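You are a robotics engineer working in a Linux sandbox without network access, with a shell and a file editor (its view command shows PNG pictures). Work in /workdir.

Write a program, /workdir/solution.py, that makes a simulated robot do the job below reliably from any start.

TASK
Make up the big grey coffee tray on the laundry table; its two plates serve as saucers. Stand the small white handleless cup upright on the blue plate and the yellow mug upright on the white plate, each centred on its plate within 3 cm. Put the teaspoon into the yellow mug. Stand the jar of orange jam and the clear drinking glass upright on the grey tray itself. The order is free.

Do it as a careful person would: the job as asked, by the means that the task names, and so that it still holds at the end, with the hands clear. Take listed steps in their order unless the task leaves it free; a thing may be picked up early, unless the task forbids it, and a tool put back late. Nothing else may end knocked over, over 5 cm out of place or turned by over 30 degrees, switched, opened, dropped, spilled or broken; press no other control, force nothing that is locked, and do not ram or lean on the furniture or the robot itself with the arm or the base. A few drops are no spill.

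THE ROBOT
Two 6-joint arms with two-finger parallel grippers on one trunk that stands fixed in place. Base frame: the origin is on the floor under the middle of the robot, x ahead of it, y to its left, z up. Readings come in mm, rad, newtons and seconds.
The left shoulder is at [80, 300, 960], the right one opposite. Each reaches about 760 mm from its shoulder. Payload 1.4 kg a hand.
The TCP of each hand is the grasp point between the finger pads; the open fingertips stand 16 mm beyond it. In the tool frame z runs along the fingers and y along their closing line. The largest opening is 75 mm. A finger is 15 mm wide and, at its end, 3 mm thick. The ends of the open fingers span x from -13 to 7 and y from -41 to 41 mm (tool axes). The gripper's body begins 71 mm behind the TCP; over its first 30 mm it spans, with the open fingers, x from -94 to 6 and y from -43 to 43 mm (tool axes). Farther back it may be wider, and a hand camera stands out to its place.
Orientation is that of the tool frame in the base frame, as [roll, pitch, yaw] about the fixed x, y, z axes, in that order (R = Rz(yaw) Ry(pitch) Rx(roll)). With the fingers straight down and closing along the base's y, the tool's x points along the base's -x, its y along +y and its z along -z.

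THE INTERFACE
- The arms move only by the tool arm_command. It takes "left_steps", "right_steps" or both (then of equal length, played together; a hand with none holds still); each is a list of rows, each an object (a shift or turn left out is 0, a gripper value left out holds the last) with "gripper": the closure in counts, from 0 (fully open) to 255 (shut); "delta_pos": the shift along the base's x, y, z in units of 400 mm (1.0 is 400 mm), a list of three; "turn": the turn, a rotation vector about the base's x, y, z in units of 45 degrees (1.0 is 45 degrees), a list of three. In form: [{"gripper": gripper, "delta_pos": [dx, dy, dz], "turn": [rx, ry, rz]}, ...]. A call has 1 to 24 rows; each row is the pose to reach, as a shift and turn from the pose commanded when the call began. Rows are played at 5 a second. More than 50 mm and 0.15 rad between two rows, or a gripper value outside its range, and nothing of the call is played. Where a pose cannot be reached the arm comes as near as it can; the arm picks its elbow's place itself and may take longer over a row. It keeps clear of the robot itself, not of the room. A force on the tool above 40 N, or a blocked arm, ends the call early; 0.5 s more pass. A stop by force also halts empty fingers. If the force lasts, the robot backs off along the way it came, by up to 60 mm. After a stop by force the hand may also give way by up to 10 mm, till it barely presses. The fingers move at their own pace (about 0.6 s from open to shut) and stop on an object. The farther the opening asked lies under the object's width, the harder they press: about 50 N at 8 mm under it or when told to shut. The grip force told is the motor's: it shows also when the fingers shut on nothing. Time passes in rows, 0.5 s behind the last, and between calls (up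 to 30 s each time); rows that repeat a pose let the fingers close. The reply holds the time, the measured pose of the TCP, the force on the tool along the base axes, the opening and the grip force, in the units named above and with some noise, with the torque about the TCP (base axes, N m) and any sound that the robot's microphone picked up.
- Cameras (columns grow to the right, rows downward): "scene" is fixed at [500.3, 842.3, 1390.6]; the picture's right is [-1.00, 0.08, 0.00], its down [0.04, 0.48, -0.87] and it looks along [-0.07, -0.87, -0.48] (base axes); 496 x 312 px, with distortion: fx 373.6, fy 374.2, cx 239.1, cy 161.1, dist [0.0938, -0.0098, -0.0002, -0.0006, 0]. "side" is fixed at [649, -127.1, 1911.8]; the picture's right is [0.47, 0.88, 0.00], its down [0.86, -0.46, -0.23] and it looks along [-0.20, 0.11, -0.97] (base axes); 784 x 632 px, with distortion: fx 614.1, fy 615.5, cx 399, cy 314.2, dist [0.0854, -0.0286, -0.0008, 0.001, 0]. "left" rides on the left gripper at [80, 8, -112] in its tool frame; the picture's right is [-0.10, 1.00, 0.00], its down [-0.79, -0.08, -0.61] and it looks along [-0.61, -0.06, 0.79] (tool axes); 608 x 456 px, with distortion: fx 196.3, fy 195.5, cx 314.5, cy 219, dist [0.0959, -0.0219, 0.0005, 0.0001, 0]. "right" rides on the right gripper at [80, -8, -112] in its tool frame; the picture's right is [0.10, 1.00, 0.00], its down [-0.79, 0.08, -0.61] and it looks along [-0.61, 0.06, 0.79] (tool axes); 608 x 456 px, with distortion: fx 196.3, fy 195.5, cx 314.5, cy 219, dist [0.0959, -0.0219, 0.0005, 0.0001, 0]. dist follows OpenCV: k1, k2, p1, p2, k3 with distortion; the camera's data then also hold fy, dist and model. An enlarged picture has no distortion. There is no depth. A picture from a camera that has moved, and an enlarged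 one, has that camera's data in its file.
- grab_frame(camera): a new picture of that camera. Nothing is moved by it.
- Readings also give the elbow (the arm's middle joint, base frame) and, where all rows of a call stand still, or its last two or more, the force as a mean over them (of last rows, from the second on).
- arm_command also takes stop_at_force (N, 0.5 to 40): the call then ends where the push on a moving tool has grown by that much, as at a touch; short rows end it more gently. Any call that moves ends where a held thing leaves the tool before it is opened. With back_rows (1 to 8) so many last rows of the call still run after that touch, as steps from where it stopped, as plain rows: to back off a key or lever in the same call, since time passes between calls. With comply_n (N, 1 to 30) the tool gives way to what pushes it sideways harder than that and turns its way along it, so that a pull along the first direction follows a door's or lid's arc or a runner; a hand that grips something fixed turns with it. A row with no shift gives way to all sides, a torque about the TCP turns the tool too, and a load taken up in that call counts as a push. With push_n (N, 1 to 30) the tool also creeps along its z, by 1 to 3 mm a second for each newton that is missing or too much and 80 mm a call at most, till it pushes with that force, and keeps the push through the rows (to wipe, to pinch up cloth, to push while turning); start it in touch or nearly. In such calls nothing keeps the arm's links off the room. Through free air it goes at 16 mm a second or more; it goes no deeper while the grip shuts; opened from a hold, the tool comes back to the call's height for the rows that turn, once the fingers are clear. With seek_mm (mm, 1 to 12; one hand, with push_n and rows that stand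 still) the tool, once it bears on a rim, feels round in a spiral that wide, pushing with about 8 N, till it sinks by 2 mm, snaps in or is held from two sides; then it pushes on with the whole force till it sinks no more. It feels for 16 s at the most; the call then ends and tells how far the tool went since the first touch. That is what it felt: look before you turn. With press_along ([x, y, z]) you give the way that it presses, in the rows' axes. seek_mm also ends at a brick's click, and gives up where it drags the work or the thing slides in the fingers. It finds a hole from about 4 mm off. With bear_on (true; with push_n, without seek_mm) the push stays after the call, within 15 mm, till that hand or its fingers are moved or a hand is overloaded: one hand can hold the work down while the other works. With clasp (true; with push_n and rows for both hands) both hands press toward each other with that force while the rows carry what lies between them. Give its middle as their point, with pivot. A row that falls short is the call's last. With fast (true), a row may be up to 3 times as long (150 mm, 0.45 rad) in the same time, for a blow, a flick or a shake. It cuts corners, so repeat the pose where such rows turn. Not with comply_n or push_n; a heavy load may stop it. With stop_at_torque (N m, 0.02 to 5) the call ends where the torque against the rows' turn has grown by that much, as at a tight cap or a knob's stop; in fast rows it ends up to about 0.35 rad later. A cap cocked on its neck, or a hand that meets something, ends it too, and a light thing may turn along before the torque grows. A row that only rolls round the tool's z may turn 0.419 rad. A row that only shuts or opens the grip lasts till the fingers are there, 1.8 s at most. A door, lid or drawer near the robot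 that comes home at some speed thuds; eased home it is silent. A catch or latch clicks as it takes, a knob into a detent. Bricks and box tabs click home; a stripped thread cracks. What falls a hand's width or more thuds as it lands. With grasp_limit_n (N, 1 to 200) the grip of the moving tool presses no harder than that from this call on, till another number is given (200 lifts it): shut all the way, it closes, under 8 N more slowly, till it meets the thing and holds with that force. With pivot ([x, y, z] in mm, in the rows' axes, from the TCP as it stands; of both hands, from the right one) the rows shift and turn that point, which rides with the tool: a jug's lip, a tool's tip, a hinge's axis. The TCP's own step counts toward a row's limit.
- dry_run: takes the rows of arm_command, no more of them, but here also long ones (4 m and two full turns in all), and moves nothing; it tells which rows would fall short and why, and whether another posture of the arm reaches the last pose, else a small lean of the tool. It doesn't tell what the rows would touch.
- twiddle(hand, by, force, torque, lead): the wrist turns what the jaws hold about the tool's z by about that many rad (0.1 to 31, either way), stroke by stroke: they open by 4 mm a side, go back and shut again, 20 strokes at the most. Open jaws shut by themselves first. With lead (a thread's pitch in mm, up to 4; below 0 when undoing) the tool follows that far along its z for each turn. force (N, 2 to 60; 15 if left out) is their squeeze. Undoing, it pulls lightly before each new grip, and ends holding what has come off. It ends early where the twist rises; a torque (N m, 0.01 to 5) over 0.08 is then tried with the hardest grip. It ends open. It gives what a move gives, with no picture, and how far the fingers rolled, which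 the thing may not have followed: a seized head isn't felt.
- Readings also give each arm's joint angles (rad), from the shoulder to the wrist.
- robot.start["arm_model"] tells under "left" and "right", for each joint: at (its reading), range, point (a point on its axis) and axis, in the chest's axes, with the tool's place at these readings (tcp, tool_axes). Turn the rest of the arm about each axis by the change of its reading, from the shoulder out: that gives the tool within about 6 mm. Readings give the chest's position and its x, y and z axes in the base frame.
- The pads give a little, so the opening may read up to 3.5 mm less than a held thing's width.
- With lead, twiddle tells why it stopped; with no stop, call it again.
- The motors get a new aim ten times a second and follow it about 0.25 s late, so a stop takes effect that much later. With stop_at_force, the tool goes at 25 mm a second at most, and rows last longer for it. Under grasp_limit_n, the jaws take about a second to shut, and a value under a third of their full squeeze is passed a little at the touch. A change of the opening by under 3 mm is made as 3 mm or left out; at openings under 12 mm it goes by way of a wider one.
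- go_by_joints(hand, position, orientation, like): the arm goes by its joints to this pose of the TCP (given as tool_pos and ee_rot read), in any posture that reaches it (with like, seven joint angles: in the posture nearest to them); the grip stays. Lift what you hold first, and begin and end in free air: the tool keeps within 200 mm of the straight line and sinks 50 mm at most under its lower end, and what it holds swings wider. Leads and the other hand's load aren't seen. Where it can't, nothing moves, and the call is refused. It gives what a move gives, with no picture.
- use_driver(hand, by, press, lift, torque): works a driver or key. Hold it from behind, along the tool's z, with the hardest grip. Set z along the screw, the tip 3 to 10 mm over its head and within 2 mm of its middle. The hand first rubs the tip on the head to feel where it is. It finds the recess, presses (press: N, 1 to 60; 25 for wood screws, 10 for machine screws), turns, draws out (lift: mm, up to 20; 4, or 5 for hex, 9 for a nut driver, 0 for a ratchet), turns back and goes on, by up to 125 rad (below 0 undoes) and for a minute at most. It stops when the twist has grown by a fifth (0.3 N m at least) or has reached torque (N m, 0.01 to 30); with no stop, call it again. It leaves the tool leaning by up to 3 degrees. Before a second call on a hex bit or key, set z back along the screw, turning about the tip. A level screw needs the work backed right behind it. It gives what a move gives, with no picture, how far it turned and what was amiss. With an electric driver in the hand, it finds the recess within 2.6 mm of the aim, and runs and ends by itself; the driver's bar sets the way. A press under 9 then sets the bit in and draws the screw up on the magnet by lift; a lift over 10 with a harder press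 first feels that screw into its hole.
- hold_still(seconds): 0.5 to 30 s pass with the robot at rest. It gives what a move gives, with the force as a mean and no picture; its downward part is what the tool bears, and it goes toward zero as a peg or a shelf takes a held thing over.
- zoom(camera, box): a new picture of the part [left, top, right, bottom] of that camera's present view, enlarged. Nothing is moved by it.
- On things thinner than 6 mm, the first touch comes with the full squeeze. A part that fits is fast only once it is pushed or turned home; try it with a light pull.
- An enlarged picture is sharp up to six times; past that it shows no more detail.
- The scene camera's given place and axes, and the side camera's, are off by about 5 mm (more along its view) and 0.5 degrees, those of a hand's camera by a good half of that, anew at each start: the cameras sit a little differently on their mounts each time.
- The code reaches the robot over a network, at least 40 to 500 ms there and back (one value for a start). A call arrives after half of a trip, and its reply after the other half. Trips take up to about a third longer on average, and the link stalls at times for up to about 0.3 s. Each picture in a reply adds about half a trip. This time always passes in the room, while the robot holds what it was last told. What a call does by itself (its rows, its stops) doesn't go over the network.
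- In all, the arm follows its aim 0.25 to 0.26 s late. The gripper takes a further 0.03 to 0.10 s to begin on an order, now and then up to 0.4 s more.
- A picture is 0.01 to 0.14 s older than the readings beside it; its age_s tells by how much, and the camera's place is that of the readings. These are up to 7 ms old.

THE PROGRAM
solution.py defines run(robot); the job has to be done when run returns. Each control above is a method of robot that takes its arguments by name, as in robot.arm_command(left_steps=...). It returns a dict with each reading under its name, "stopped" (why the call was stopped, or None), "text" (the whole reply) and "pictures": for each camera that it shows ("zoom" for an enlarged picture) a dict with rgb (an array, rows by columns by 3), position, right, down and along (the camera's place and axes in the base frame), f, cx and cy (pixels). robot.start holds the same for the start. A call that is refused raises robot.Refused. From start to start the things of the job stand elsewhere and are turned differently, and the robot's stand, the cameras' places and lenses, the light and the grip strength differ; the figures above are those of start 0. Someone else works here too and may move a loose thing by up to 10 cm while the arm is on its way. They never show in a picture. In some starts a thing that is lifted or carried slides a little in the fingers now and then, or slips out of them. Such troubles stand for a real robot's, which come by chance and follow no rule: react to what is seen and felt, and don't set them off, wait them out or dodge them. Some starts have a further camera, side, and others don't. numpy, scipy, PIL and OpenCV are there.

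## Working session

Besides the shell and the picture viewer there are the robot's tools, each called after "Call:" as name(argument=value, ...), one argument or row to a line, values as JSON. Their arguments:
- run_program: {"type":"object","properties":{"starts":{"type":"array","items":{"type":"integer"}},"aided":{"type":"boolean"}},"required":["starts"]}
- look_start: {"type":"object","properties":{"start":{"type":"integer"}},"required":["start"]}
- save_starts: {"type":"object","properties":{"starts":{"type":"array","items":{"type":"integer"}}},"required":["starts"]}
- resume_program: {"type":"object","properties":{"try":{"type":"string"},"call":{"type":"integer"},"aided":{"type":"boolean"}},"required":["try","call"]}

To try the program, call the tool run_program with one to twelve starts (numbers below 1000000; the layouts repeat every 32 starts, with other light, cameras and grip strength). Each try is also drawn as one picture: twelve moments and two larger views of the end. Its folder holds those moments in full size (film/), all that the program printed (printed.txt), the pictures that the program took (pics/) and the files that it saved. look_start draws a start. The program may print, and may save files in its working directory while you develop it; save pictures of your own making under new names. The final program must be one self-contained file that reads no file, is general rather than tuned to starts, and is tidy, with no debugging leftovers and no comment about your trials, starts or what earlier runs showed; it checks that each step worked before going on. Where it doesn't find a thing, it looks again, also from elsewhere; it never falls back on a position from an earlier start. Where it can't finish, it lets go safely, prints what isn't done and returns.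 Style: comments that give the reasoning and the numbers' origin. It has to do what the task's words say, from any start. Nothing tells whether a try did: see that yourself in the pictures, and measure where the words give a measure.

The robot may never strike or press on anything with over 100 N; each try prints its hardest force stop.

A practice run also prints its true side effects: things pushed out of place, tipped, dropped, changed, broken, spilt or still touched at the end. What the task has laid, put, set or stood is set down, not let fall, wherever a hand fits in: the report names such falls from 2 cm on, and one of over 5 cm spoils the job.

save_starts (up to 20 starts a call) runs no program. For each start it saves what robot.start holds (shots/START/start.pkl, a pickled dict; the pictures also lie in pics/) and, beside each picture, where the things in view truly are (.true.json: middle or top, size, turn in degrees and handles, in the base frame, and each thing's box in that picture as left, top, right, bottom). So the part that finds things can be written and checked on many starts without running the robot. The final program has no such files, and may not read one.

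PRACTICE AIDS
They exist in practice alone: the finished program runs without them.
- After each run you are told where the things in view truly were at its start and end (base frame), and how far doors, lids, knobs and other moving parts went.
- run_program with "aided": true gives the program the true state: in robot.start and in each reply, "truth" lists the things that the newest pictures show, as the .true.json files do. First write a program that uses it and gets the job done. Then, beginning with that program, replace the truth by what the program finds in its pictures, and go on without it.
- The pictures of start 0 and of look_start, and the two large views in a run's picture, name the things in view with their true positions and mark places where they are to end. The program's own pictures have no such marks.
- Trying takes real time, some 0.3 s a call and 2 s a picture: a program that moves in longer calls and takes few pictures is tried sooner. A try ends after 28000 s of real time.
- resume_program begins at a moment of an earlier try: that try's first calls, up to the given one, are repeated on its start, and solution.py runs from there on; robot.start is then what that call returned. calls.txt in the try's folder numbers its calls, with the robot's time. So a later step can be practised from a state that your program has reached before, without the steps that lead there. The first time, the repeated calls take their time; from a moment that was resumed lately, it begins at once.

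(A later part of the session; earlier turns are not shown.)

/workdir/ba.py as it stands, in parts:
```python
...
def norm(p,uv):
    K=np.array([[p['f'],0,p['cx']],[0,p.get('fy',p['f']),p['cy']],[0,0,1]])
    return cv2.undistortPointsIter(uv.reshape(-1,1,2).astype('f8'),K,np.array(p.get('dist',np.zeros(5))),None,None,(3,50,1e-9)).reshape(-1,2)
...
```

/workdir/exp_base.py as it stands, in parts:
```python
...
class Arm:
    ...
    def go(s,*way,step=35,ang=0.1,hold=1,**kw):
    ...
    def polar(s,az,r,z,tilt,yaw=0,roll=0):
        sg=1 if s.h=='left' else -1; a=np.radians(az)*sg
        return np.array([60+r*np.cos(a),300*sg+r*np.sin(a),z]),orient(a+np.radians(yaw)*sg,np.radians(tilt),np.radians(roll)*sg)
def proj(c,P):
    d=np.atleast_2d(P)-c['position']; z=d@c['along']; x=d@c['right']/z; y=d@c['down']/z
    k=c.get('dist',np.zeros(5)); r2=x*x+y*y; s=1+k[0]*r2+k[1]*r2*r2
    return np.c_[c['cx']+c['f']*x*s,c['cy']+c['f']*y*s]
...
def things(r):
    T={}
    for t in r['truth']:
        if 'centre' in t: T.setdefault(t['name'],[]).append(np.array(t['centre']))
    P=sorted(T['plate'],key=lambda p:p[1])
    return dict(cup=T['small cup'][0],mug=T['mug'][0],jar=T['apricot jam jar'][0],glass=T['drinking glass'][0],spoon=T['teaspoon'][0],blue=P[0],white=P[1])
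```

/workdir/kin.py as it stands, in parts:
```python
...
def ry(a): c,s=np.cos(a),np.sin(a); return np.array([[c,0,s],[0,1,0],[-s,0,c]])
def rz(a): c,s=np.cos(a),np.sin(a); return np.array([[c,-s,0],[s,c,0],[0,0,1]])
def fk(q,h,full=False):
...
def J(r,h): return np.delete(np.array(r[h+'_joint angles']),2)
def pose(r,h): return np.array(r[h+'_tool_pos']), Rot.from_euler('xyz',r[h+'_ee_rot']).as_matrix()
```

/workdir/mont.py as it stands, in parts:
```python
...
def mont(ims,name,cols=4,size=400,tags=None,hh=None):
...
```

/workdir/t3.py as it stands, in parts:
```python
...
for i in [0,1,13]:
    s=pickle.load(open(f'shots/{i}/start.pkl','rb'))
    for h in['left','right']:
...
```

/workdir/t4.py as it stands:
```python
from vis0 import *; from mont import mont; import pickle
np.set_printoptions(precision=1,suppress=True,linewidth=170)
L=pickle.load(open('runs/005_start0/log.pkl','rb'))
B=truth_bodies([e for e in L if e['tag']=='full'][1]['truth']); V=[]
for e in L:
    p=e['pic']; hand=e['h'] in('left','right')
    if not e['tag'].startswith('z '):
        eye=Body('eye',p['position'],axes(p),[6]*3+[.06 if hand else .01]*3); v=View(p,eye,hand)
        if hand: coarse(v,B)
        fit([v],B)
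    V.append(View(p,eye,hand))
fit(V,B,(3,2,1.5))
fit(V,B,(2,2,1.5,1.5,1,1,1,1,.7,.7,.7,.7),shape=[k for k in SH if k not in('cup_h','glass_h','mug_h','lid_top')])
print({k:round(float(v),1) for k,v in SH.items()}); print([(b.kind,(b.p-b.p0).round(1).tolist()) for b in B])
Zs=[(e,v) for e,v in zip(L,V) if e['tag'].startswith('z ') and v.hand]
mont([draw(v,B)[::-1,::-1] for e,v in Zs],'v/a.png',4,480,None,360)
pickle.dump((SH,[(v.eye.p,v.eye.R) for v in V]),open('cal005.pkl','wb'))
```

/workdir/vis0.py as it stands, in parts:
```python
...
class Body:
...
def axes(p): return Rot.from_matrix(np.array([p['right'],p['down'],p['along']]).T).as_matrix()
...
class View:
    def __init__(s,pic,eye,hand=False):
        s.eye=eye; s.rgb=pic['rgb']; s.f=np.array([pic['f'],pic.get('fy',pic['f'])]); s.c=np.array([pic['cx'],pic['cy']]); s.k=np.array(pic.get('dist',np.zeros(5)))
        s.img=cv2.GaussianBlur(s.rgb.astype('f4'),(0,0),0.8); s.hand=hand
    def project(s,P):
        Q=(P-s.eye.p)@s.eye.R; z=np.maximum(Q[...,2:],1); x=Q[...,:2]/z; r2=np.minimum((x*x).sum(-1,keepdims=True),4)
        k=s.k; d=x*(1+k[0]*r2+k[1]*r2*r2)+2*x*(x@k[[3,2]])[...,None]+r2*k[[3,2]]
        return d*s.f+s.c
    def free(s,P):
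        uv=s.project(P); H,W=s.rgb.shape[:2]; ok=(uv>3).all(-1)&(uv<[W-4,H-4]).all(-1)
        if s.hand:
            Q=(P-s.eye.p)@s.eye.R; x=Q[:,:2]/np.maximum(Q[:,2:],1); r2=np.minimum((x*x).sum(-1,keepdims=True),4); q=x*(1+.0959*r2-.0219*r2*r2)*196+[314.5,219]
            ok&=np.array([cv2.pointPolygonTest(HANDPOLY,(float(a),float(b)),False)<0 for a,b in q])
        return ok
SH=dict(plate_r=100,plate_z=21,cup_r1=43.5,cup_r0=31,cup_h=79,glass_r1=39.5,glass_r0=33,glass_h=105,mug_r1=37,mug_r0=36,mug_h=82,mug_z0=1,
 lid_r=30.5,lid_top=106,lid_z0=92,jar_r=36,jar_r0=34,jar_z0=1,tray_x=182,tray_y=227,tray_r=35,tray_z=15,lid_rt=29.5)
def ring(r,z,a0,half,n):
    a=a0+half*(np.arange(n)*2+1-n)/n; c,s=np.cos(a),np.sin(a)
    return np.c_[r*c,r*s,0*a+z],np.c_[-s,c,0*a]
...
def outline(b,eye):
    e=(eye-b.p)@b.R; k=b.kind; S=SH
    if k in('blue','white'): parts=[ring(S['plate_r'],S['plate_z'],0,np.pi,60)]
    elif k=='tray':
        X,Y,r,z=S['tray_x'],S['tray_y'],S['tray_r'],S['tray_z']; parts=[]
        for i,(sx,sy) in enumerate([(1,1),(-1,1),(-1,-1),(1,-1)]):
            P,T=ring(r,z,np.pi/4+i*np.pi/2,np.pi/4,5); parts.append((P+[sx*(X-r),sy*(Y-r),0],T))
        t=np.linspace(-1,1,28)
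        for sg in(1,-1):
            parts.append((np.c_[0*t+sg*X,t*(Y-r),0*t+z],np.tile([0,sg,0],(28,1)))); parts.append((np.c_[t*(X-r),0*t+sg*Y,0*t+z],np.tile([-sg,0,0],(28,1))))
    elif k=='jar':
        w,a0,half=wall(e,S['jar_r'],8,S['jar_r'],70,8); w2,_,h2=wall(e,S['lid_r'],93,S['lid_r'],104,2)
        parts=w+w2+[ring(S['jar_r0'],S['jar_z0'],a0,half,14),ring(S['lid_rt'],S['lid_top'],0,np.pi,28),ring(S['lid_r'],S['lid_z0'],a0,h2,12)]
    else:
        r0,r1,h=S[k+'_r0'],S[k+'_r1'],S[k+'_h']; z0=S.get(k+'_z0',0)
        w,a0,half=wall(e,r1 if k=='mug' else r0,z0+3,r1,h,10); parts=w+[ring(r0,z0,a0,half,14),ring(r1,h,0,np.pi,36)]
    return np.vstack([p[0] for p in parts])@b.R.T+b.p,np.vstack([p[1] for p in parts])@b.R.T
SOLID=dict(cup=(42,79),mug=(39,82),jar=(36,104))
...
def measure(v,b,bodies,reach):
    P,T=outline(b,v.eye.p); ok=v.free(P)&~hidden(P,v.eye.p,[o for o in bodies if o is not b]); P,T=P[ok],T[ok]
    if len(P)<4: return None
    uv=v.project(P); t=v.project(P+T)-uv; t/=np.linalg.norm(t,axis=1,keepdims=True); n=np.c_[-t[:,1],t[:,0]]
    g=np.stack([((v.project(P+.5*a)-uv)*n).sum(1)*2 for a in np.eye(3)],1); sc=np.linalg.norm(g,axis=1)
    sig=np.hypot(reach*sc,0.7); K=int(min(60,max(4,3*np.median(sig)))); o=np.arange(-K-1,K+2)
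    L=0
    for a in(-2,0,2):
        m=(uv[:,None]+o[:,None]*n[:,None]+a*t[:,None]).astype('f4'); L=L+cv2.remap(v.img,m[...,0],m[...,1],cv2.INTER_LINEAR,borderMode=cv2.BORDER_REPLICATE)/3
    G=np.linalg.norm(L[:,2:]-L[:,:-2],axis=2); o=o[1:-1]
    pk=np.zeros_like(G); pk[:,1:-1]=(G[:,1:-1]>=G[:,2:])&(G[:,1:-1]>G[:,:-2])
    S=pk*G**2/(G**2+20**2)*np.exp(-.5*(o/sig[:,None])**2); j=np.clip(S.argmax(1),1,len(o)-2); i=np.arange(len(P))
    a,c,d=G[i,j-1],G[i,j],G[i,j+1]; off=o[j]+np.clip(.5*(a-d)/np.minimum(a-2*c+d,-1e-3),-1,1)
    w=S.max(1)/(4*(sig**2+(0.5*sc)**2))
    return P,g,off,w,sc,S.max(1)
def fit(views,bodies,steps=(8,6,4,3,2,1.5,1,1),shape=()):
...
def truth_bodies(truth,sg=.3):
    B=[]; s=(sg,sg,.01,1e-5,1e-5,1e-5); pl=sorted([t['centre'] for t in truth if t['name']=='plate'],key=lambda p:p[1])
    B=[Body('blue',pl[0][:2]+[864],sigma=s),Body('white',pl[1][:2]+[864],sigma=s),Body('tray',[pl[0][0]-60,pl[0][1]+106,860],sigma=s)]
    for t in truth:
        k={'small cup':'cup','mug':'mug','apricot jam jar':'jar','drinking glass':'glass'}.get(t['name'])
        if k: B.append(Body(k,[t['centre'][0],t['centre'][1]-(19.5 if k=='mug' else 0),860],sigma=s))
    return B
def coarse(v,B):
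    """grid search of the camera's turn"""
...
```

View /workdir/v/a.png

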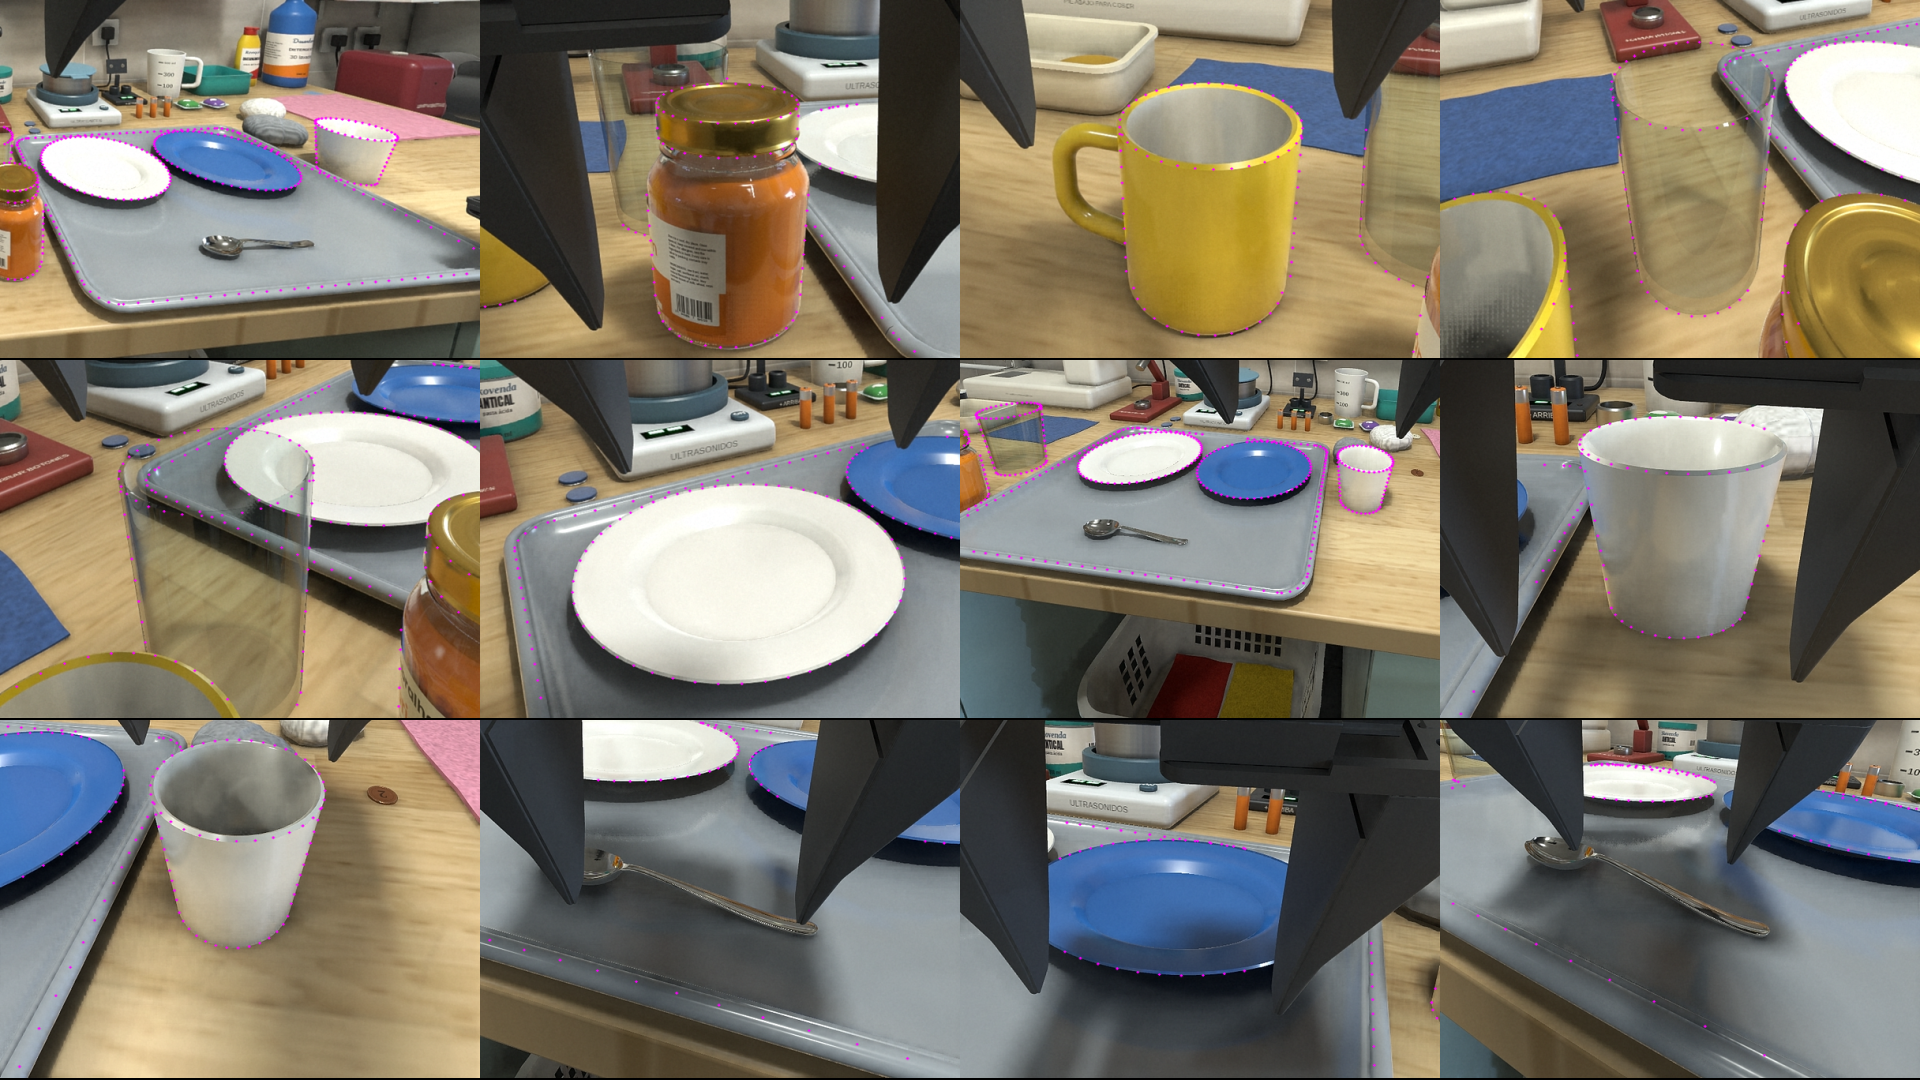

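```bash
cd /workdir; python3 - <<'E'
s=open('vis0.py').read()
s=s.replace("s.hand=hand\n","s.hand=hand\n        l=np.log(s.img+12); s.chroma=np.dstack([l[...,0]-l[...,1],l[...,2]-l[...,1],0*l[...,0]])*120\n")
s=s.replace("cv2.remap(v.img,m","cv2.remap(v.chroma if b.kind=='tray' else v.img,m")
s=s.replace("    return np.vstack([p[0] for p in parts])@b.R.T+b.p,np.vstack([p[1] for p in parts])@b.R.T","""    P,T=np.vstack([p[0] for p in parts]),np.vstack([p[1] for p in parts])
    if k in('blue','white','tray'):
        n=np.cross(T,e-P); P=P+n/np.linalg.norm(n,axis=1,keepdims=True)*S['tray_b' if k=='tray' else 'plate_b']
    return P@b.R.T+b.p,T@b.R.T""")
s=s.replace("SH=dict(plate_r=100,plate_z=21,cup_r1=43.5,cup_r0=31","SH=dict(tray_b=5,plate_b=1.5,plate_r=98.5,plate_z=19.5,cup_r1=43.5,cup_r0=34").replace("tray_x=182,tray_y=227,tray_r=35,tray_z=15","tray_x=178,tray_y=223,tray_r=30,tray_z=13").replace("jar_r0=34,jar_z0=1","jar_r0=35,jar_z0=3").replace("mug_r0=36","mug_r0=35")
open('vis0.py','w').write(s)
E
python3 t4.py
cat > t5.py <<'E'
from vis0 import *; import pickle,sys
np.set_printoptions(precision=1,suppress=True,linewidth=170)
SH.update(pickle.load(open('cal005.pkl','rb'))[0]); out=[]
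for run in ['004_start0','004_start16','004_start17']:
    L=pickle.load(open(f'runs/{run}/log.pkl','rb')); B=truth_bodies(L[3]['truth'],.01); print(run,len(B))
    for h in('left','right'):
        E=[e for e in L if e['h']==h]; p=E[3]['pic']; eye=Body('eye',p['position'],axes(p),[8]*3+[.06]*3); v=View(p,eye,True); coarse(v,B); fit([v],B)
        dR=axes(p).T@eye.R; dp=axes(p).T@(eye.p-p['position'])
        for e in E[1:]:
            p=e['pic']; eye=Body('eye',p['position']+axes(p)@dp,axes(p)@dR,[8]*3+[.03]*3); v=View(p,eye,True); C,ix=fit([v],B)
            sd=np.sqrt(np.diag(C))[-6:]; Rt=pose(e['r'],h)[1]; rv=np.degrees(Rot.from_matrix(eye.R@axes(p).T).as_rotvec())
            dt=eye.p+eye.R@axes(p).T@(pose(e['r'],h)[0]-p['position'])-pose(e['r'],h)[0]
            out.append(dict(run=run,h=h,q=J(e['r'],h),p=eye.p,R=eye.R,p0=p['position'],R0=axes(p),C=C[-6:,-6:],tag=e['tag'],F=e['r'][h+'_contact_force']))
            if run=='004_start0': print(h[0],e['tag'].ljust(32),Rt.T@(eye.p-p['position']),'rot',Rt.T@rv,'tcp',Rt.T@dt,sd[:3].max().round(1))
pickle.dump(out,open('err.pkl','wb'))
E
python3 t5.py
```

```text
{'tray_b': 4.9, 'plate_b': 1.0, 'plate_r': 98.5, 'plate_z': 18.6, 'cup_r1': 44.1, 'cup_r0': 33.9, 'cup_h': 79.0, 'glass_r1': 40.0, 'glass_r0': 33.7, 'glass_h': 105.0, 'mug_r1': 37.4, 'mug_r0': 35.0, 'mug_h': 82.0, 'mug_z0': 1.5, 'lid_r': 29.4, 'lid_top': 106.0, 'lid_z0': 92.3, 'jar_r': 36.2, 'jar_r0': 35.8, 'jar_z0': 5.0, 'tray_x': 185.5, 'tray_y': 230.4, 'tray_r': 33.6, 'tray_z': 15.9, 'lid_rt': 29.2}
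[('blue', [-0.0, -0.1, 0.0]), ('white', [-0.1, 0.1, -0.0]), ('tray', [-0.0, -0.1, 0.0]), ('cup', [-0.0, 0.1, -0.0]), ('mug', [-0.2, 0.1, -0.0]), ('jar', [0.2, 0.0, -0.0]), ('glass', [0.1, -0.0, 0.0])]
004_start0 7
l                                  [0.  0.4 4.4] rot [ 2.7 -1.4 -1.9] tcp [-2.9 -1.9  2.1] 3.4
l (0, 250, 1080, 25)               [-0.6  0.4  0.2] rot [ 2.3 -1.  -1.9] tcp [-2.7 -1.3 -1.5] 2.0
l (0, 200, 1150, 42)               [-0.7 -1.2 -1.2] rot [ 2.1 -1.2 -1.6] tcp [-3.2 -3.  -3.2] 2.1
l (-25, 200, 1150, 42)             [ 0.3 -4.5  0.1] rot [ 1.8 -1.1 -1.6] tcp [-2.  -5.8 -1.7] 2.0
l (-25, 300, 1200, 48)             [ 0.9 -4.  -0.6] rot [ 1.9 -1.  -1.3] tcp [-1.3 -5.6 -2.3] 2.2
l (-35, 380, 1100, 32)             [ 2.  -3.8  1.8] rot [ 1.6 -0.9 -1.6] tcp [ 0.  -4.6  0.3] 1.8
l (-30, 480, 1060, 38)             [ 0.8 -2.2  0.3] rot [ 1.9 -0.6 -1.3] tcp [-0.6 -4.  -0.8] 1.7
l (-25, 540, 1030, 45)             [ 1.  -1.1 -0. ] rot [ 1.8 -0.8 -1.2] tcp [-0.6 -2.9 -1.4] 1.5
l (-25, 540, 1030, 60)             [ 0.6 -0.4 -1.1] rot [ 1.9 -0.7 -1. ] tcp [-0.9 -2.6 -2.4] 1.7
l (-25, 450, 1030, 35, 25)         [0.2 0.7 0.9] rot [ 2.2  0.1 -1.8] tcp [ 0.2 -1.   0.8] 1.1
l (-25, 450, 1030, 35, -25)        [ 1.6 -2.8  1.9] rot [ 1.4 -1.7 -1.2] tcp [-1.7 -3.8 -0.6] 2.0
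l (-45, 420, 1020, 25)             [ 1.1 -5.2  2.5] rot [ 1.7 -0.6 -1.7] tcp [-0.3 -6.   1.5] 2.8
l (-45, 420, 1020, 30, 0, 25)      [ 0.8 -5.6  0.5] rot [ 1.5 -0.9 -1.1] tcp [-1.1 -6.8 -1. ] 3.1
l (0, 420, 1020, 25)               [0.7 1.3 1.8] rot [ 2.4 -1.  -1.9] tcp [-1.5 -0.6  0. ] 1.0
l (15, 420, 1030, 40)              [-0.8  2.2  1.2] rot [ 2.3 -0.8 -1.9] tcp [-2.6  0.3 -0.3] 1.3
l (0, 330, 1020, 10)               [1.3 1.6 3.2] rot [ 2.5 -1.2 -2. ] tcp [-1.4 -0.3  1.1] 1.8
l (0, 250, 1080, 25)               [-0.3 -0.2  0.5] rot [ 2.3 -1.1 -1.7] tcp [-2.7 -2.3 -1.4] 2.0
l (0, 200, 1150, 42)               [-1.  -1.  -0.6] rot [ 2.1 -1.2 -1.7] tcp [-3.5 -2.6 -2.6] 2.1
r                                  [-9.3 -3.2 -2.3] rot [-0.7  3.7 -0.8] tcp [-1.8 -0.7  2.5] 4.7
r (0, 250, 1080, 25)               [-6.6 -4.6  2. ] rot [-0.9  4.5 -0.8] tcp [ 2.6 -1.8  7.8] 2.5
r (0, 200, 1150, 42)               [-2.5 -3.6  2.7] rot [-0.6  4.6 -0.6] tcp [ 6.9 -1.4  8.7] 2.3
r (-25, 200, 1150, 42)             [ -0.7 -10.5   1.3] rot [-0.3  4.6 -0.5] tcp [ 8.5 -9.3  7.2] 2.5
r (-25, 300, 1200, 48)             [  0.1 -11.5   2. ] rot [-0.5  4.7 -0.6] tcp [ 9.6 -9.7  8. ] 2.5
r (-35, 380, 1100, 32)             [ -1.7 -14.5  -0.6] rot [-0.4  4.7 -0.6] tcp [  7.9 -12.9   5.5] 2.5
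r (-30, 480, 1060, 38)             [ -1.2 -12.3   2. ] rot [-0.6  4.8 -0.9] tcp [  8.5 -10.    8.1] 1.3
r (-25, 540, 1030, 45)             [  0.7 -11.7   4.5] rot [-0.6  4.7 -1. ] tcp [10.4 -9.1 10.6] 1.4
r (-25, 540, 1030, 60)             [  4.3 -12.5   6. ] rot [-0.7  4.9 -0.8] tcp [ 14.3 -10.1  12.3] 1.6
r (-25, 450, 1030, 35, 25)         [ -4.  -17.9   6.7] rot [ 0.   4.  -1.3] tcp [  4.3 -16.3  12. ] 2.1
r (-25, 450, 1030, 35, -25)        [  1.6 -10.8   1.7] rot [-2.3  3.9  0.3] tcp [ 9.3 -6.6  6.4] 1.8
r (-45, 420, 1020, 25)             [ -1.5 -15.5  -1.6] rot [-0.3  4.8 -0.8] tcp [  8.3 -14.    4.6] 2.4
r (-45, 420, 1020, 30, 0, 25)      [-5.8 -5.9 -0.2] rot [-0.1  4.6  1.1] tcp [ 3.3 -7.   5.8] 3.0
r (0, 420, 1020, 25)               [-5.2 -4.6  1.7] rot [-1.   4.6 -0.6] tcp [ 4.1 -1.8  7.6] 1.7
r (15, 420, 1030, 40)              [-1.9 -0.   3.9] rot [-0.8  4.9 -0.6] tcp [ 8.   2.4 10.2] 2.1
r (0, 330, 1020, 10)               [-7.6 -5.3 -1.1] rot [-0.9  4.3 -0.5] tcp [ 1.2 -2.8  4.5] 3.0
r (0, 250, 1080, 25)               [-6.2 -4.9  2.1] rot [-0.9  4.5 -0.7] tcp [ 2.9 -2.2  7.8] 2.5
r (0, 200, 1150, 42)               [-1.6 -3.3  3.1] rot [-0.7  4.6 -0.6] tcp [ 7.6 -1.1  9. ] 2.3
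004_start16 7
004_start17 7
```

```bash
cd /workdir; cat > t6.py <<'E'
from vis0 import *; import pickle,sys
from scipy.optimize import least_squares
np.set_printoptions(precision=1,suppress=True,linewidth=190)
D=pickle.load(open('err.pkl','rb'))
def model(x,d,use):
    q=d['q']; h=d['h']; p0,R0,(S,E,Jt,W)=fk(q,h,True)
    az=np.arctan2(S[1]-(300 if h=='left' else -300),S[0]-60); u=np.array([np.cos(az),np.sin(az),0])
    com=(W+p0)/2
    tq=np.array([0,((E-S)*.7+(Jt-S)*.7+(com-S)*1.2)@u,((Jt-E)*.7+(com-E)*1.2)@u,(com-Jt)@u*1.2,0,0])/500
    p,R=fk(q+np.radians(x[:6])+np.radians(x[18:24])*tq,h)
    cp=R0.T@(d['p0']-p0); cR=R0.T@d['R0']
    c=p+R@(cp+x[6:9]); Rc=R@Rot.from_rotvec(np.radians(x[9:12])).as_matrix()@cR
    B=Rot.from_rotvec(np.radians(x[15:18])).as_matrix(); o=np.array([60,300 if h=='left' else -300,900])
    return o+B@(c-o)+x[12:15],B@Rc
for name,sg in [('joints+mount',[3]*6+[3]*3+[.3]*3+[.001]*6+[.001]*6),('+grav',[3]*6+[3]*3+[.3]*3+[.001]*6+[1]*6),('+base',[3]*6+[3]*3+[.3]*3+[10]*3+[1]*3+[.001]*6),('all',[3]*6+[5]*3+[3]*3+[10]*3+[1]*3+[1]*6)]:
  print(name)
  for run in ['004_start0','004_start16','004_start17']:
    for h in('left','right'):
        E=[d for d in D if d['run']==run and d['h']==h]
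        def res(x,raw=False):
            r=[]
            for d in E:
                c,R=model(x,d,0); e=np.r_[c-d['p'],Rot.from_matrix(R@d['R'].T).as_rotvec()]
                r.append(e if raw else np.linalg.solve(np.linalg.cholesky(d['C']+np.diag([.3]*3+[.002**2]*3)),e))
            return np.array(r) if raw else np.r_[np.ravel(r),x/sg]
        x=least_squares(res,np.zeros(24),loss='soft_l1',f_scale=2).x; r=res(x,True)
        print(run[-2:],h[0],'med',np.median(np.linalg.norm(r[:,:3],axis=1)).round(1),np.degrees(np.median(np.linalg.norm(r[:,3:],axis=1))).round(2),'q',x[:6],'mnt',x[6:12],*(['base',x[12:18]] if sg[12]>1 else []),*(['g',x[19:22]] if sg[19]>.1 else []))
E
python3 t6.py
```

```text
joints+mount
t0 l med 3.0 0.43 q [-0.4  0.3 -0.  -0.7 -2.2  1.2] mnt [ 1.8  3.2 -1.8  0.2 -0.4 -0.1]
t0 r med 5.7 0.58 q [-1.3  1.7 -1.   3.1 -0.7 -1.6] mnt [-7.1  1.8  0.2 -0.3  1.1 -0.1]
16 l med 2.0 0.43 q [-0.6  1.  -0.3  0.5 -1.   3.9] mnt [-0.7  1.1 -0.3  0.5  0.  -0.1]
16 r med 4.7 0.4 q [-0.2  1.3 -0.4  2.1  1.6  0.1] mnt [-3.7  4.2  4.7  0.4  0.4 -0.1]
17 l med 2.0 0.33 q [ 0.6  0.5 -0.4  0.4  1.9 -4.5] mnt [ 1.9 -2.3  1.3 -0.2  0.3  0.1]
17 r med 1.9 0.35 q [-0.3  0.8 -0.8  0.1 -1.2  0.1] mnt [ 7.4  1.  -5.1  0.1 -0.5 -0. ]
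+grav
t0 l med 2.9 0.38 q [-0.5 -1.2  0.6 -1.1 -2.2  1.2] mnt [-0.7  2.6  0.   0.2 -0.1 -0.1] g [0.5 0.2 0.6]
t0 r med 5.1 0.55 q [-1.1  2.6 -2.2  3.1 -0.5 -1.5] mnt [-4.8  1.1  1.7 -0.4  0.8 -0. ] g [-0.3  0.4  2.9]
16 l med 1.8 0.37 q [-0.6  0.2 -0.7  0.3 -1.   3.9] mnt [-2.   0.7  1.9  0.5  0.2 -0. ] g [0.2 0.6 1.6]
16 r med 4.6 0.42 q [-0.1  1.5 -0.9  2.   1.8  0.2] mnt [-2.6  3.8  6.3  0.2  0.3 -0.1] g [-0.2  0.1  2.5]
17 l med 2.1 0.28 q [ 0.6 -0.  -0.7  0.3  1.9 -4.6] mnt [ 1.  -2.4  2.5 -0.2  0.4  0.1] g [0.1 0.4 0.4]
17 r med 1.5 0.29 q [-0.4 -0.6 -0.  -0.2 -1.3  0.1] mnt [ 4.7  1.4 -3.1  0.2 -0.2 -0. ] g [0.4 0.1 0.8]
+base
t0 l med 1.1 0.21 q [-0.5  1.4 -0.1 -1.2 -2.7  1.3] mnt [-1.3 -0.  -0.3 -0.  -0.1 -0. ] base [-4.3  4.4 -0.2  0.1 -1.   0.1]
t0 r med 1.5 0.23 q [-0.1  1.  -0.5  4.5 -0.4 -0.8] mnt [-0.3 -0.8 -2.4 -0.2  0.3  0. ] base [17.9 -0.9 -6.   0.3 -0.6 -0. ]
16 l med 1.2 0.2 q [-0.2  1.6 -0.   0.6 -1.5  4.3] mnt [-0.2 -0.5  0.3  0.1  0.  -0. ] base [ 5.3  4.8 -1.5  0.1 -1.3  0. ]
16 r med 1.1 0.24 q [ 0.7  0.8 -0.3  3.2  2.   0.8] mnt [ 1.1 -0.   2.1  0.2  0.1  0. ] base [12.8  1.5 -5.2  0.  -0.6  0.1]
17 l med 1.1 0.22 q [ 0.6  1.2 -0.3  0.5  2.2 -4.5] mnt [ 2.7  1.7 -0.3  0.   0.2  0. ] base [ 1.9 -5.5 -1.8 -0.2 -0.9 -0.1]
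17 r med 1.3 0.17 q [-0.3  1.2 -0.5 -0.3 -1.5  0.4] mnt [ 4.9  1.2 -4.   0.1 -0.2 -0. ] base [-1.9 -2.4 -0.5 -0.3 -0.8 -0. ]
all
t0 l med 1.0 0.15 q [-0.5  0.6 -0.5 -1.3 -2.6  0.9] mnt [-2.1 -0.8  2.1 -0.   0.1 -0.4] base [-3.8  4.4  0.4  0.1 -1.   0.1] g [0.2 0.7 0.7]
t0 r med 1.6 0.24 q [-0.  -0.3 -0.9  3.9 -0.2 -0.9] mnt [-1.6 -1.1  0.8 -0.3  1.   0.1] base [18.4 -0.7 -5.   0.3 -0.6 -0. ] g [0.3 1.  1.3]
16 l med 1.0 0.16 q [-0.2  0.8 -0.6  0.6 -1.4  3.3] mnt [-0.8 -2.6  2.9  0.2  0.3 -1.1] base [ 5.8  4.5 -0.6  0.1 -1.3  0. ] g [0.2 0.9 0.8]
16 r med 1.4 0.25 q [ 0.7 -0.4 -0.7  3.1  1.9  0.6] mnt [0.2 0.2 5.4 0.4 0.5 0.2] base [14.   1.5 -4.1  0.1 -0.5  0.1] g [0.3 0.9 0.9]
17 l med 1.3 0.18 q [ 0.6  0.3 -0.4  0.4  2.2 -3.7] mnt [1.7 3.5 1.1 0.  0.5 0.8] base [ 2.8 -5.7 -1.8 -0.2 -0.9 -0.1] g [0.2 0.6 0.2]
17 r med 1.2 0.17 q [-0.3  0.2 -0.4 -0.5 -1.6  0.5] mnt [ 4.   0.8 -1.8  0.2  0.  -0.1] base [-0.9 -2.3  0.3 -0.3 -0.8 -0. ] g [0.2 0.4 0.6]
```

```bash
cd /workdir; cat > t7.py <<'E'
from vis0 import *; from mont import mont; import pickle
ims=[]
for h in('left','right'):
    A=np.array([pickle.load(open(f'shots/{i}/start.pkl','rb'))['pictures'][h]['rgb'][170:340,130:510] for i in range(24)])
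    ims+=[np.median(A,0).astype('u1'),A.max(0)]
mont([(255*(i/255.)**.6).astype('u1') for i in ims],'v/a.png',2,900,None,403)
S,E=pickle.load(open('cal005.pkl','rb')); L=pickle.load(open('runs/005_start0/log.pkl','rb')); ims=[]
for e,(p,R) in zip(L,E):
    if e['tag']=='z spoon' and e['h']!='scene':
        v=View(e['pic'],Body('e',p,R)); a,b=np.meshgrid(np.arange(-80,80,.1),np.arange(22,-22,-.1))
        P=np.stack([450-b,-60+a,0*a+872],-1) if e['h']=='side' else np.stack([450+0*a,-60+a,870+b],-1)
        m=v.project(P).astype('f4'); im=cv2.remap(v.rgb,m[...,0],m[...,1],cv2.INTER_CUBIC)
        for x in range(-70,80,10): cv2.line(im,((x+80)*10,0),((x+80)*10,440),(255,0,0),1); cv2.putText(im,str(x),((x+80)*10,12),0,.5,(255,0,0))
        for x in range(-20,25,5): cv2.line(im,(0,(22-x)*10),(1600,(22-x)*10),(0,255,0),1); cv2.putText(im,str(x),(0,(22-x)*10),0,.5,(255,0,0))
        ims.append(im[50:390]); print(e['h'],p.round())
cv2.imwrite('v/b.png',np.vstack(ims)[...,::-1])
E
python3 t7.py
```

```text
right [ 293. -108.  987.]
right [ 335. -122.  947.]
side [ 649. -125. 1916.]
```

View /workdir/v/a.png

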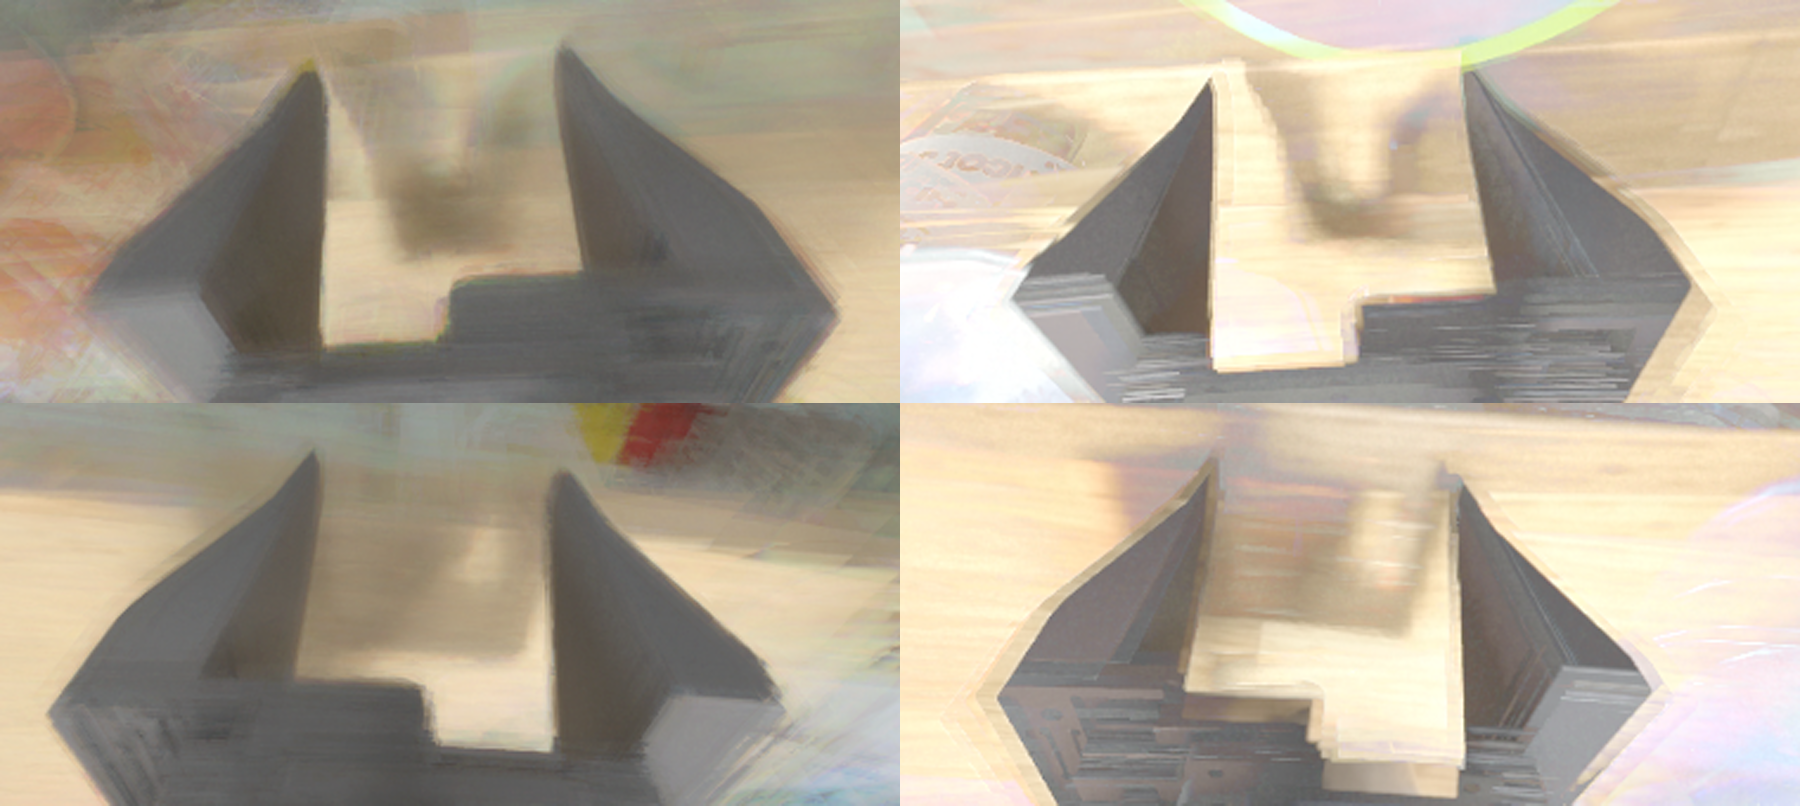

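View /workdir/v/b.png

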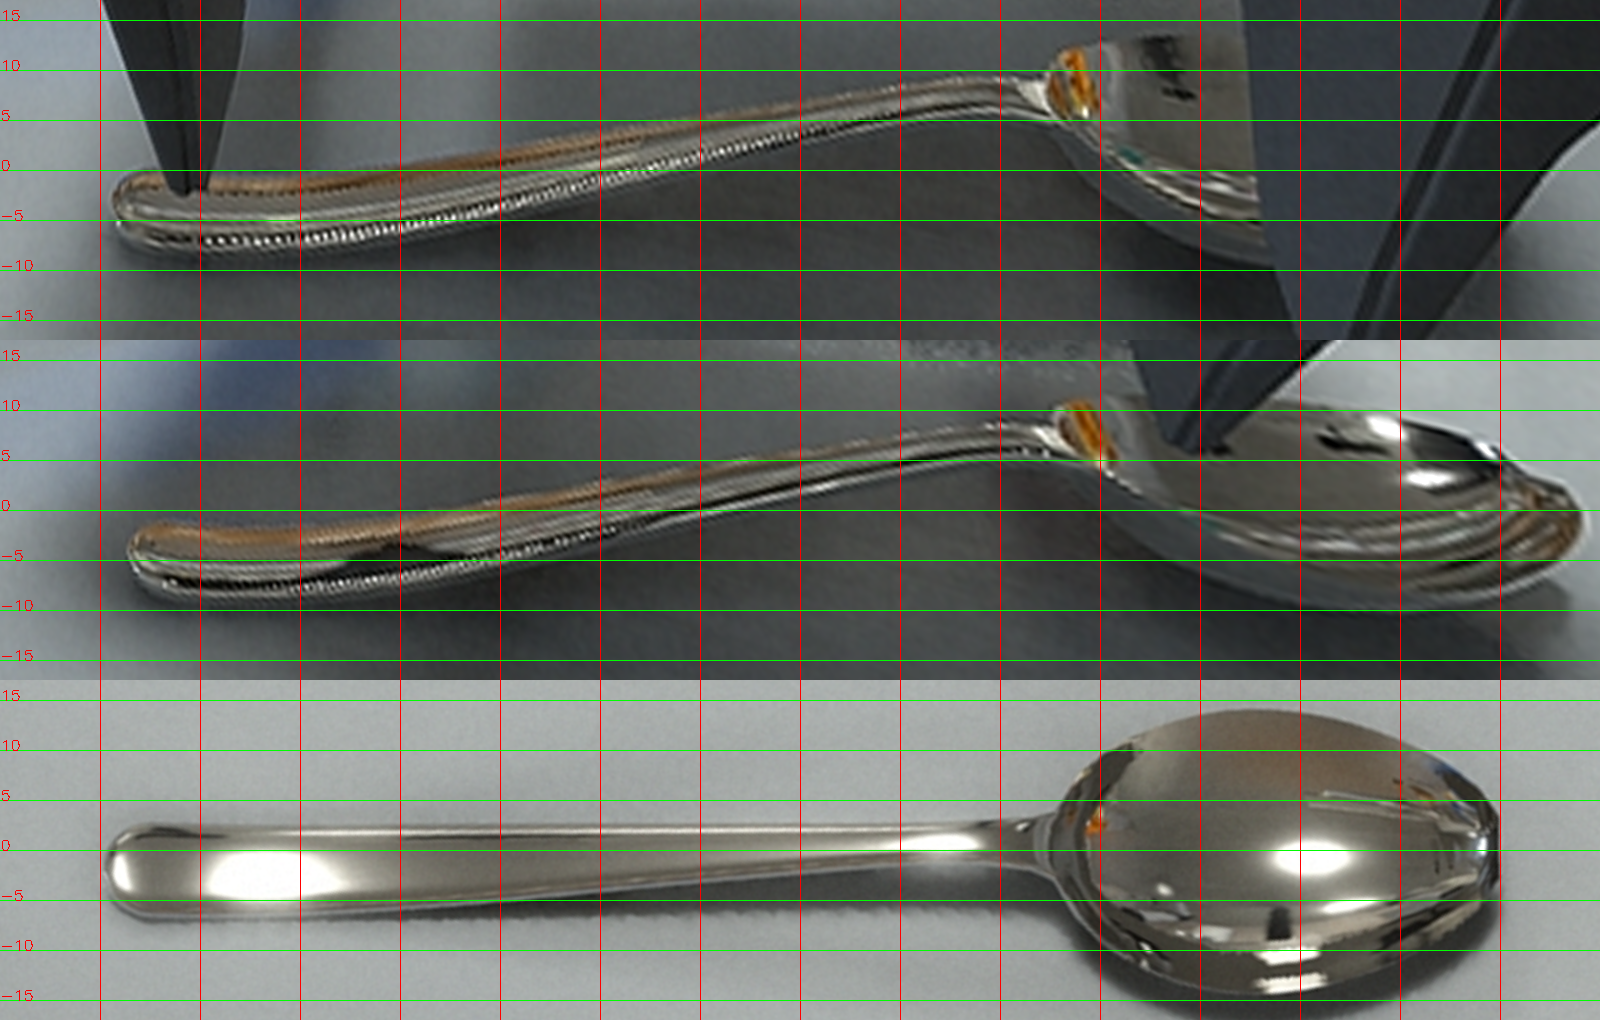

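```bash
cd /workdir; df -h . | tail -1; cat > t8.py <<'E'
from vis0 import *; import pickle,json,glob
np.set_printoptions(precision=2,suppress=True,linewidth=170)
SH.update(pickle.load(open('cal005.pkl','rb'))[0]); S={}
for i in range(24):
    s=pickle.load(open(f'shots/{i}/start.pkl','rb')); T={}
    for f in glob.glob(f'shots/{i}/pics/*.true.json'):
        for t in json.load(open(f))['things']: T[(t['name'],str(t.get('centre')))]=t
    B=truth_bodies([t for t in T.values() if 'centre' in t],.01)
    for c in('scene','side'):
        p=s['pictures'][c]; v=View(p,Body('e',p['position'],axes(p),[6]*3+[.01]*3)); fit([v],B); l=np.log(v.img+12); F=np.dstack([l.mean(2),l[...,0]-l[...,1],l[...,2]-l[...,1]])
        def at(P):
            uv=v.project(P)[v.free(P)].round().astype(int); return np.median(F[uv[:,1],uv[:,0]],0) if len(uv) else np.full(3,np.nan)
        tr=at(B[2].p+np.array([[x,y,4] for x in(-150,-70) for y in range(-180,181,40)]))
        for b in B:
            e=v.eye.p-b.p; a0=np.arctan2(e[1],e[0])
            if b.kind in('blue','white'): r=at(b.p+ring(75,15,0,np.pi,20)[0])
            elif b.kind=='tray': r=tr
            else: r=at(b.p+np.vstack([ring(35,z,a0,1,5)[0] for z in(20,45,65)]))
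            S.setdefault(b.kind,[]).append(np.r_[r,r-tr])
            if b.kind=='jar': r=at(b.p+ring(18,106,0,np.pi,8)[0]); S.setdefault('lid',[]).append(np.r_[r,r-tr])
        r=at(B[2].p+np.array([[x,y,0] for x in(-150,-70,0) for y in (-450,-300,-270,280,450,600)])); S.setdefault('wood',[]).append(np.r_[r,r-tr])
for k,a in S.items(): print(k.ljust(6),*np.nanpercentile(np.array(a)[:,:3],[6,50,94],axis=0).T,'| rel',*np.nanpercentile(np.array(a)[:,3:],[6,50,94],axis=0).T)
E
python3 t8.py
```

```text
/dev/vda        252G  1.7G   80G   3% /
blue   [4.79 4.95 5.12] [-0.51 -0.42 -0.22] [0.28 0.38 0.44] | rel [-0.35 -0.3  -0.06] [-0.46 -0.4  -0.19] [0.25 0.37 0.4 ]
white  [5.43 5.53 5.59] [-0.03  0.    0.02] [-0.04 -0.02  0.01] | rel [0.22 0.31 0.38] [-0.    0.04  0.05] [-0.07 -0.05 -0.  ]
tray   [5.09 5.22 5.36] [-0.08 -0.03  0.01] [-0.01  0.03  0.08] | rel [0. 0. 0.] [0. 0. 0.] [0. 0. 0.]
cup    [4.86 5.19 5.4 ] [0.   0.07 0.12] [-0.18 -0.13 -0.06] | rel [-0.26 -0.03  0.15] [0.04 0.12 0.14] [-0.21 -0.17 -0.08]
mug    [4.28 4.73 5.14] [0.03 0.19 0.25] [-1.05 -0.92 -0.05] | rel [-0.84 -0.54 -0.16] [0.06 0.22 0.27] [-1.08 -0.94 -0.07]
jar    [3.96 4.7  5.08] [0.11 0.3  0.49] [-0.58 -0.34 -0.12] | rel [-1.05 -0.51 -0.24] [0.15 0.34 0.53] [-0.58 -0.37 -0.15]
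lid    [3.93 4.66 4.99] [0.05 0.17 0.22] [-0.76 -0.63 -0.15] | rel [-1.28 -0.54 -0.3 ] [0.09 0.21 0.24] [-0.77 -0.65 -0.17]
glass  [4.62 4.86 5.09] [0.05 0.1  0.16] [-0.4  -0.27 -0.16] | rel [-0.52 -0.33 -0.24] [0.09 0.14 0.18] [-0.44 -0.3  -0.17]
wood   [4.94 5.14 5.34] [0.04 0.1  0.16] [-0.29 -0.23 -0.13] | rel [-0.21 -0.08  0.04] [0.07 0.14 0.17] [-0.29 -0.26 -0.13]
```

```bash
cd /workdir; cat kin.py exp_base.py > solution.py; cat >> solution.py <<'E'
def zoom_box(robot,cam,pic,c,half):
    P=np.array(c)+np.array([[a,b,d] for a in(-1,1) for b in(-1,1) for d in(-1,1)])*half
    P=P[(P-pic['position'])@pic['along']>30]
    uv=proj(pic,P); H,W=pic['rgb'].shape[:2]
    lo=np.maximum(uv.min(0),0); hi=np.minimum(uv.max(0),[W-1,H-1])
    if (hi-lo).min()<10: return None
    return robot.zoom(camera=cam,box=[int(lo[0]),int(lo[1]),int(hi[0]),int(hi[1])])['pictures']['zoom']
def run(robot):
    A=[Arm(robot,h) for h in('left','right')]; T=things(robot.start); out=dict(truth=robot.start['truth'],start={k:v for k,v in robot.start.items() if k!='pictures'},cams={c:{k:v for k,v in p.items() if k!='rgb'} for c,p in robot.start['pictures'].items()},views=[])
    tray=(T['blue']+T['white'])/2-[60,0,-25]
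    for a in A:
        az=np.arctan2(a.p[1]-(300 if a.h=='left' else -300),a.p[0]-60)
        a.go((a.p+[0,0,155],rz(az)@ry(-np.radians(30))@rz(-az)@a.R),a.polar(0 if a.h=='left' else -12,200,1150,42))
    for cam in robot.start['pictures']:
        pic=robot.grab_frame(camera=cam)['pictures'][cam]
        zs=[zoom_box(robot,cam,pic,tray+[-30,y,0],np.array([130,170,50])) for y in(400,-380)]+[zoom_box(robot,cam,pic,tray+[0,0,-25],np.array([170,200,10]))]
        out['views'].append(dict(cam=cam,pic=pic,zooms=zs))
        if cam in('left','right'): out['fingers_'+cam]=robot.zoom(camera=cam,box=[200,160,430,300])['pictures']['zoom']
    pickle.dump(out,open('log.pkl','wb'))
E
```

```text
(no output)
```

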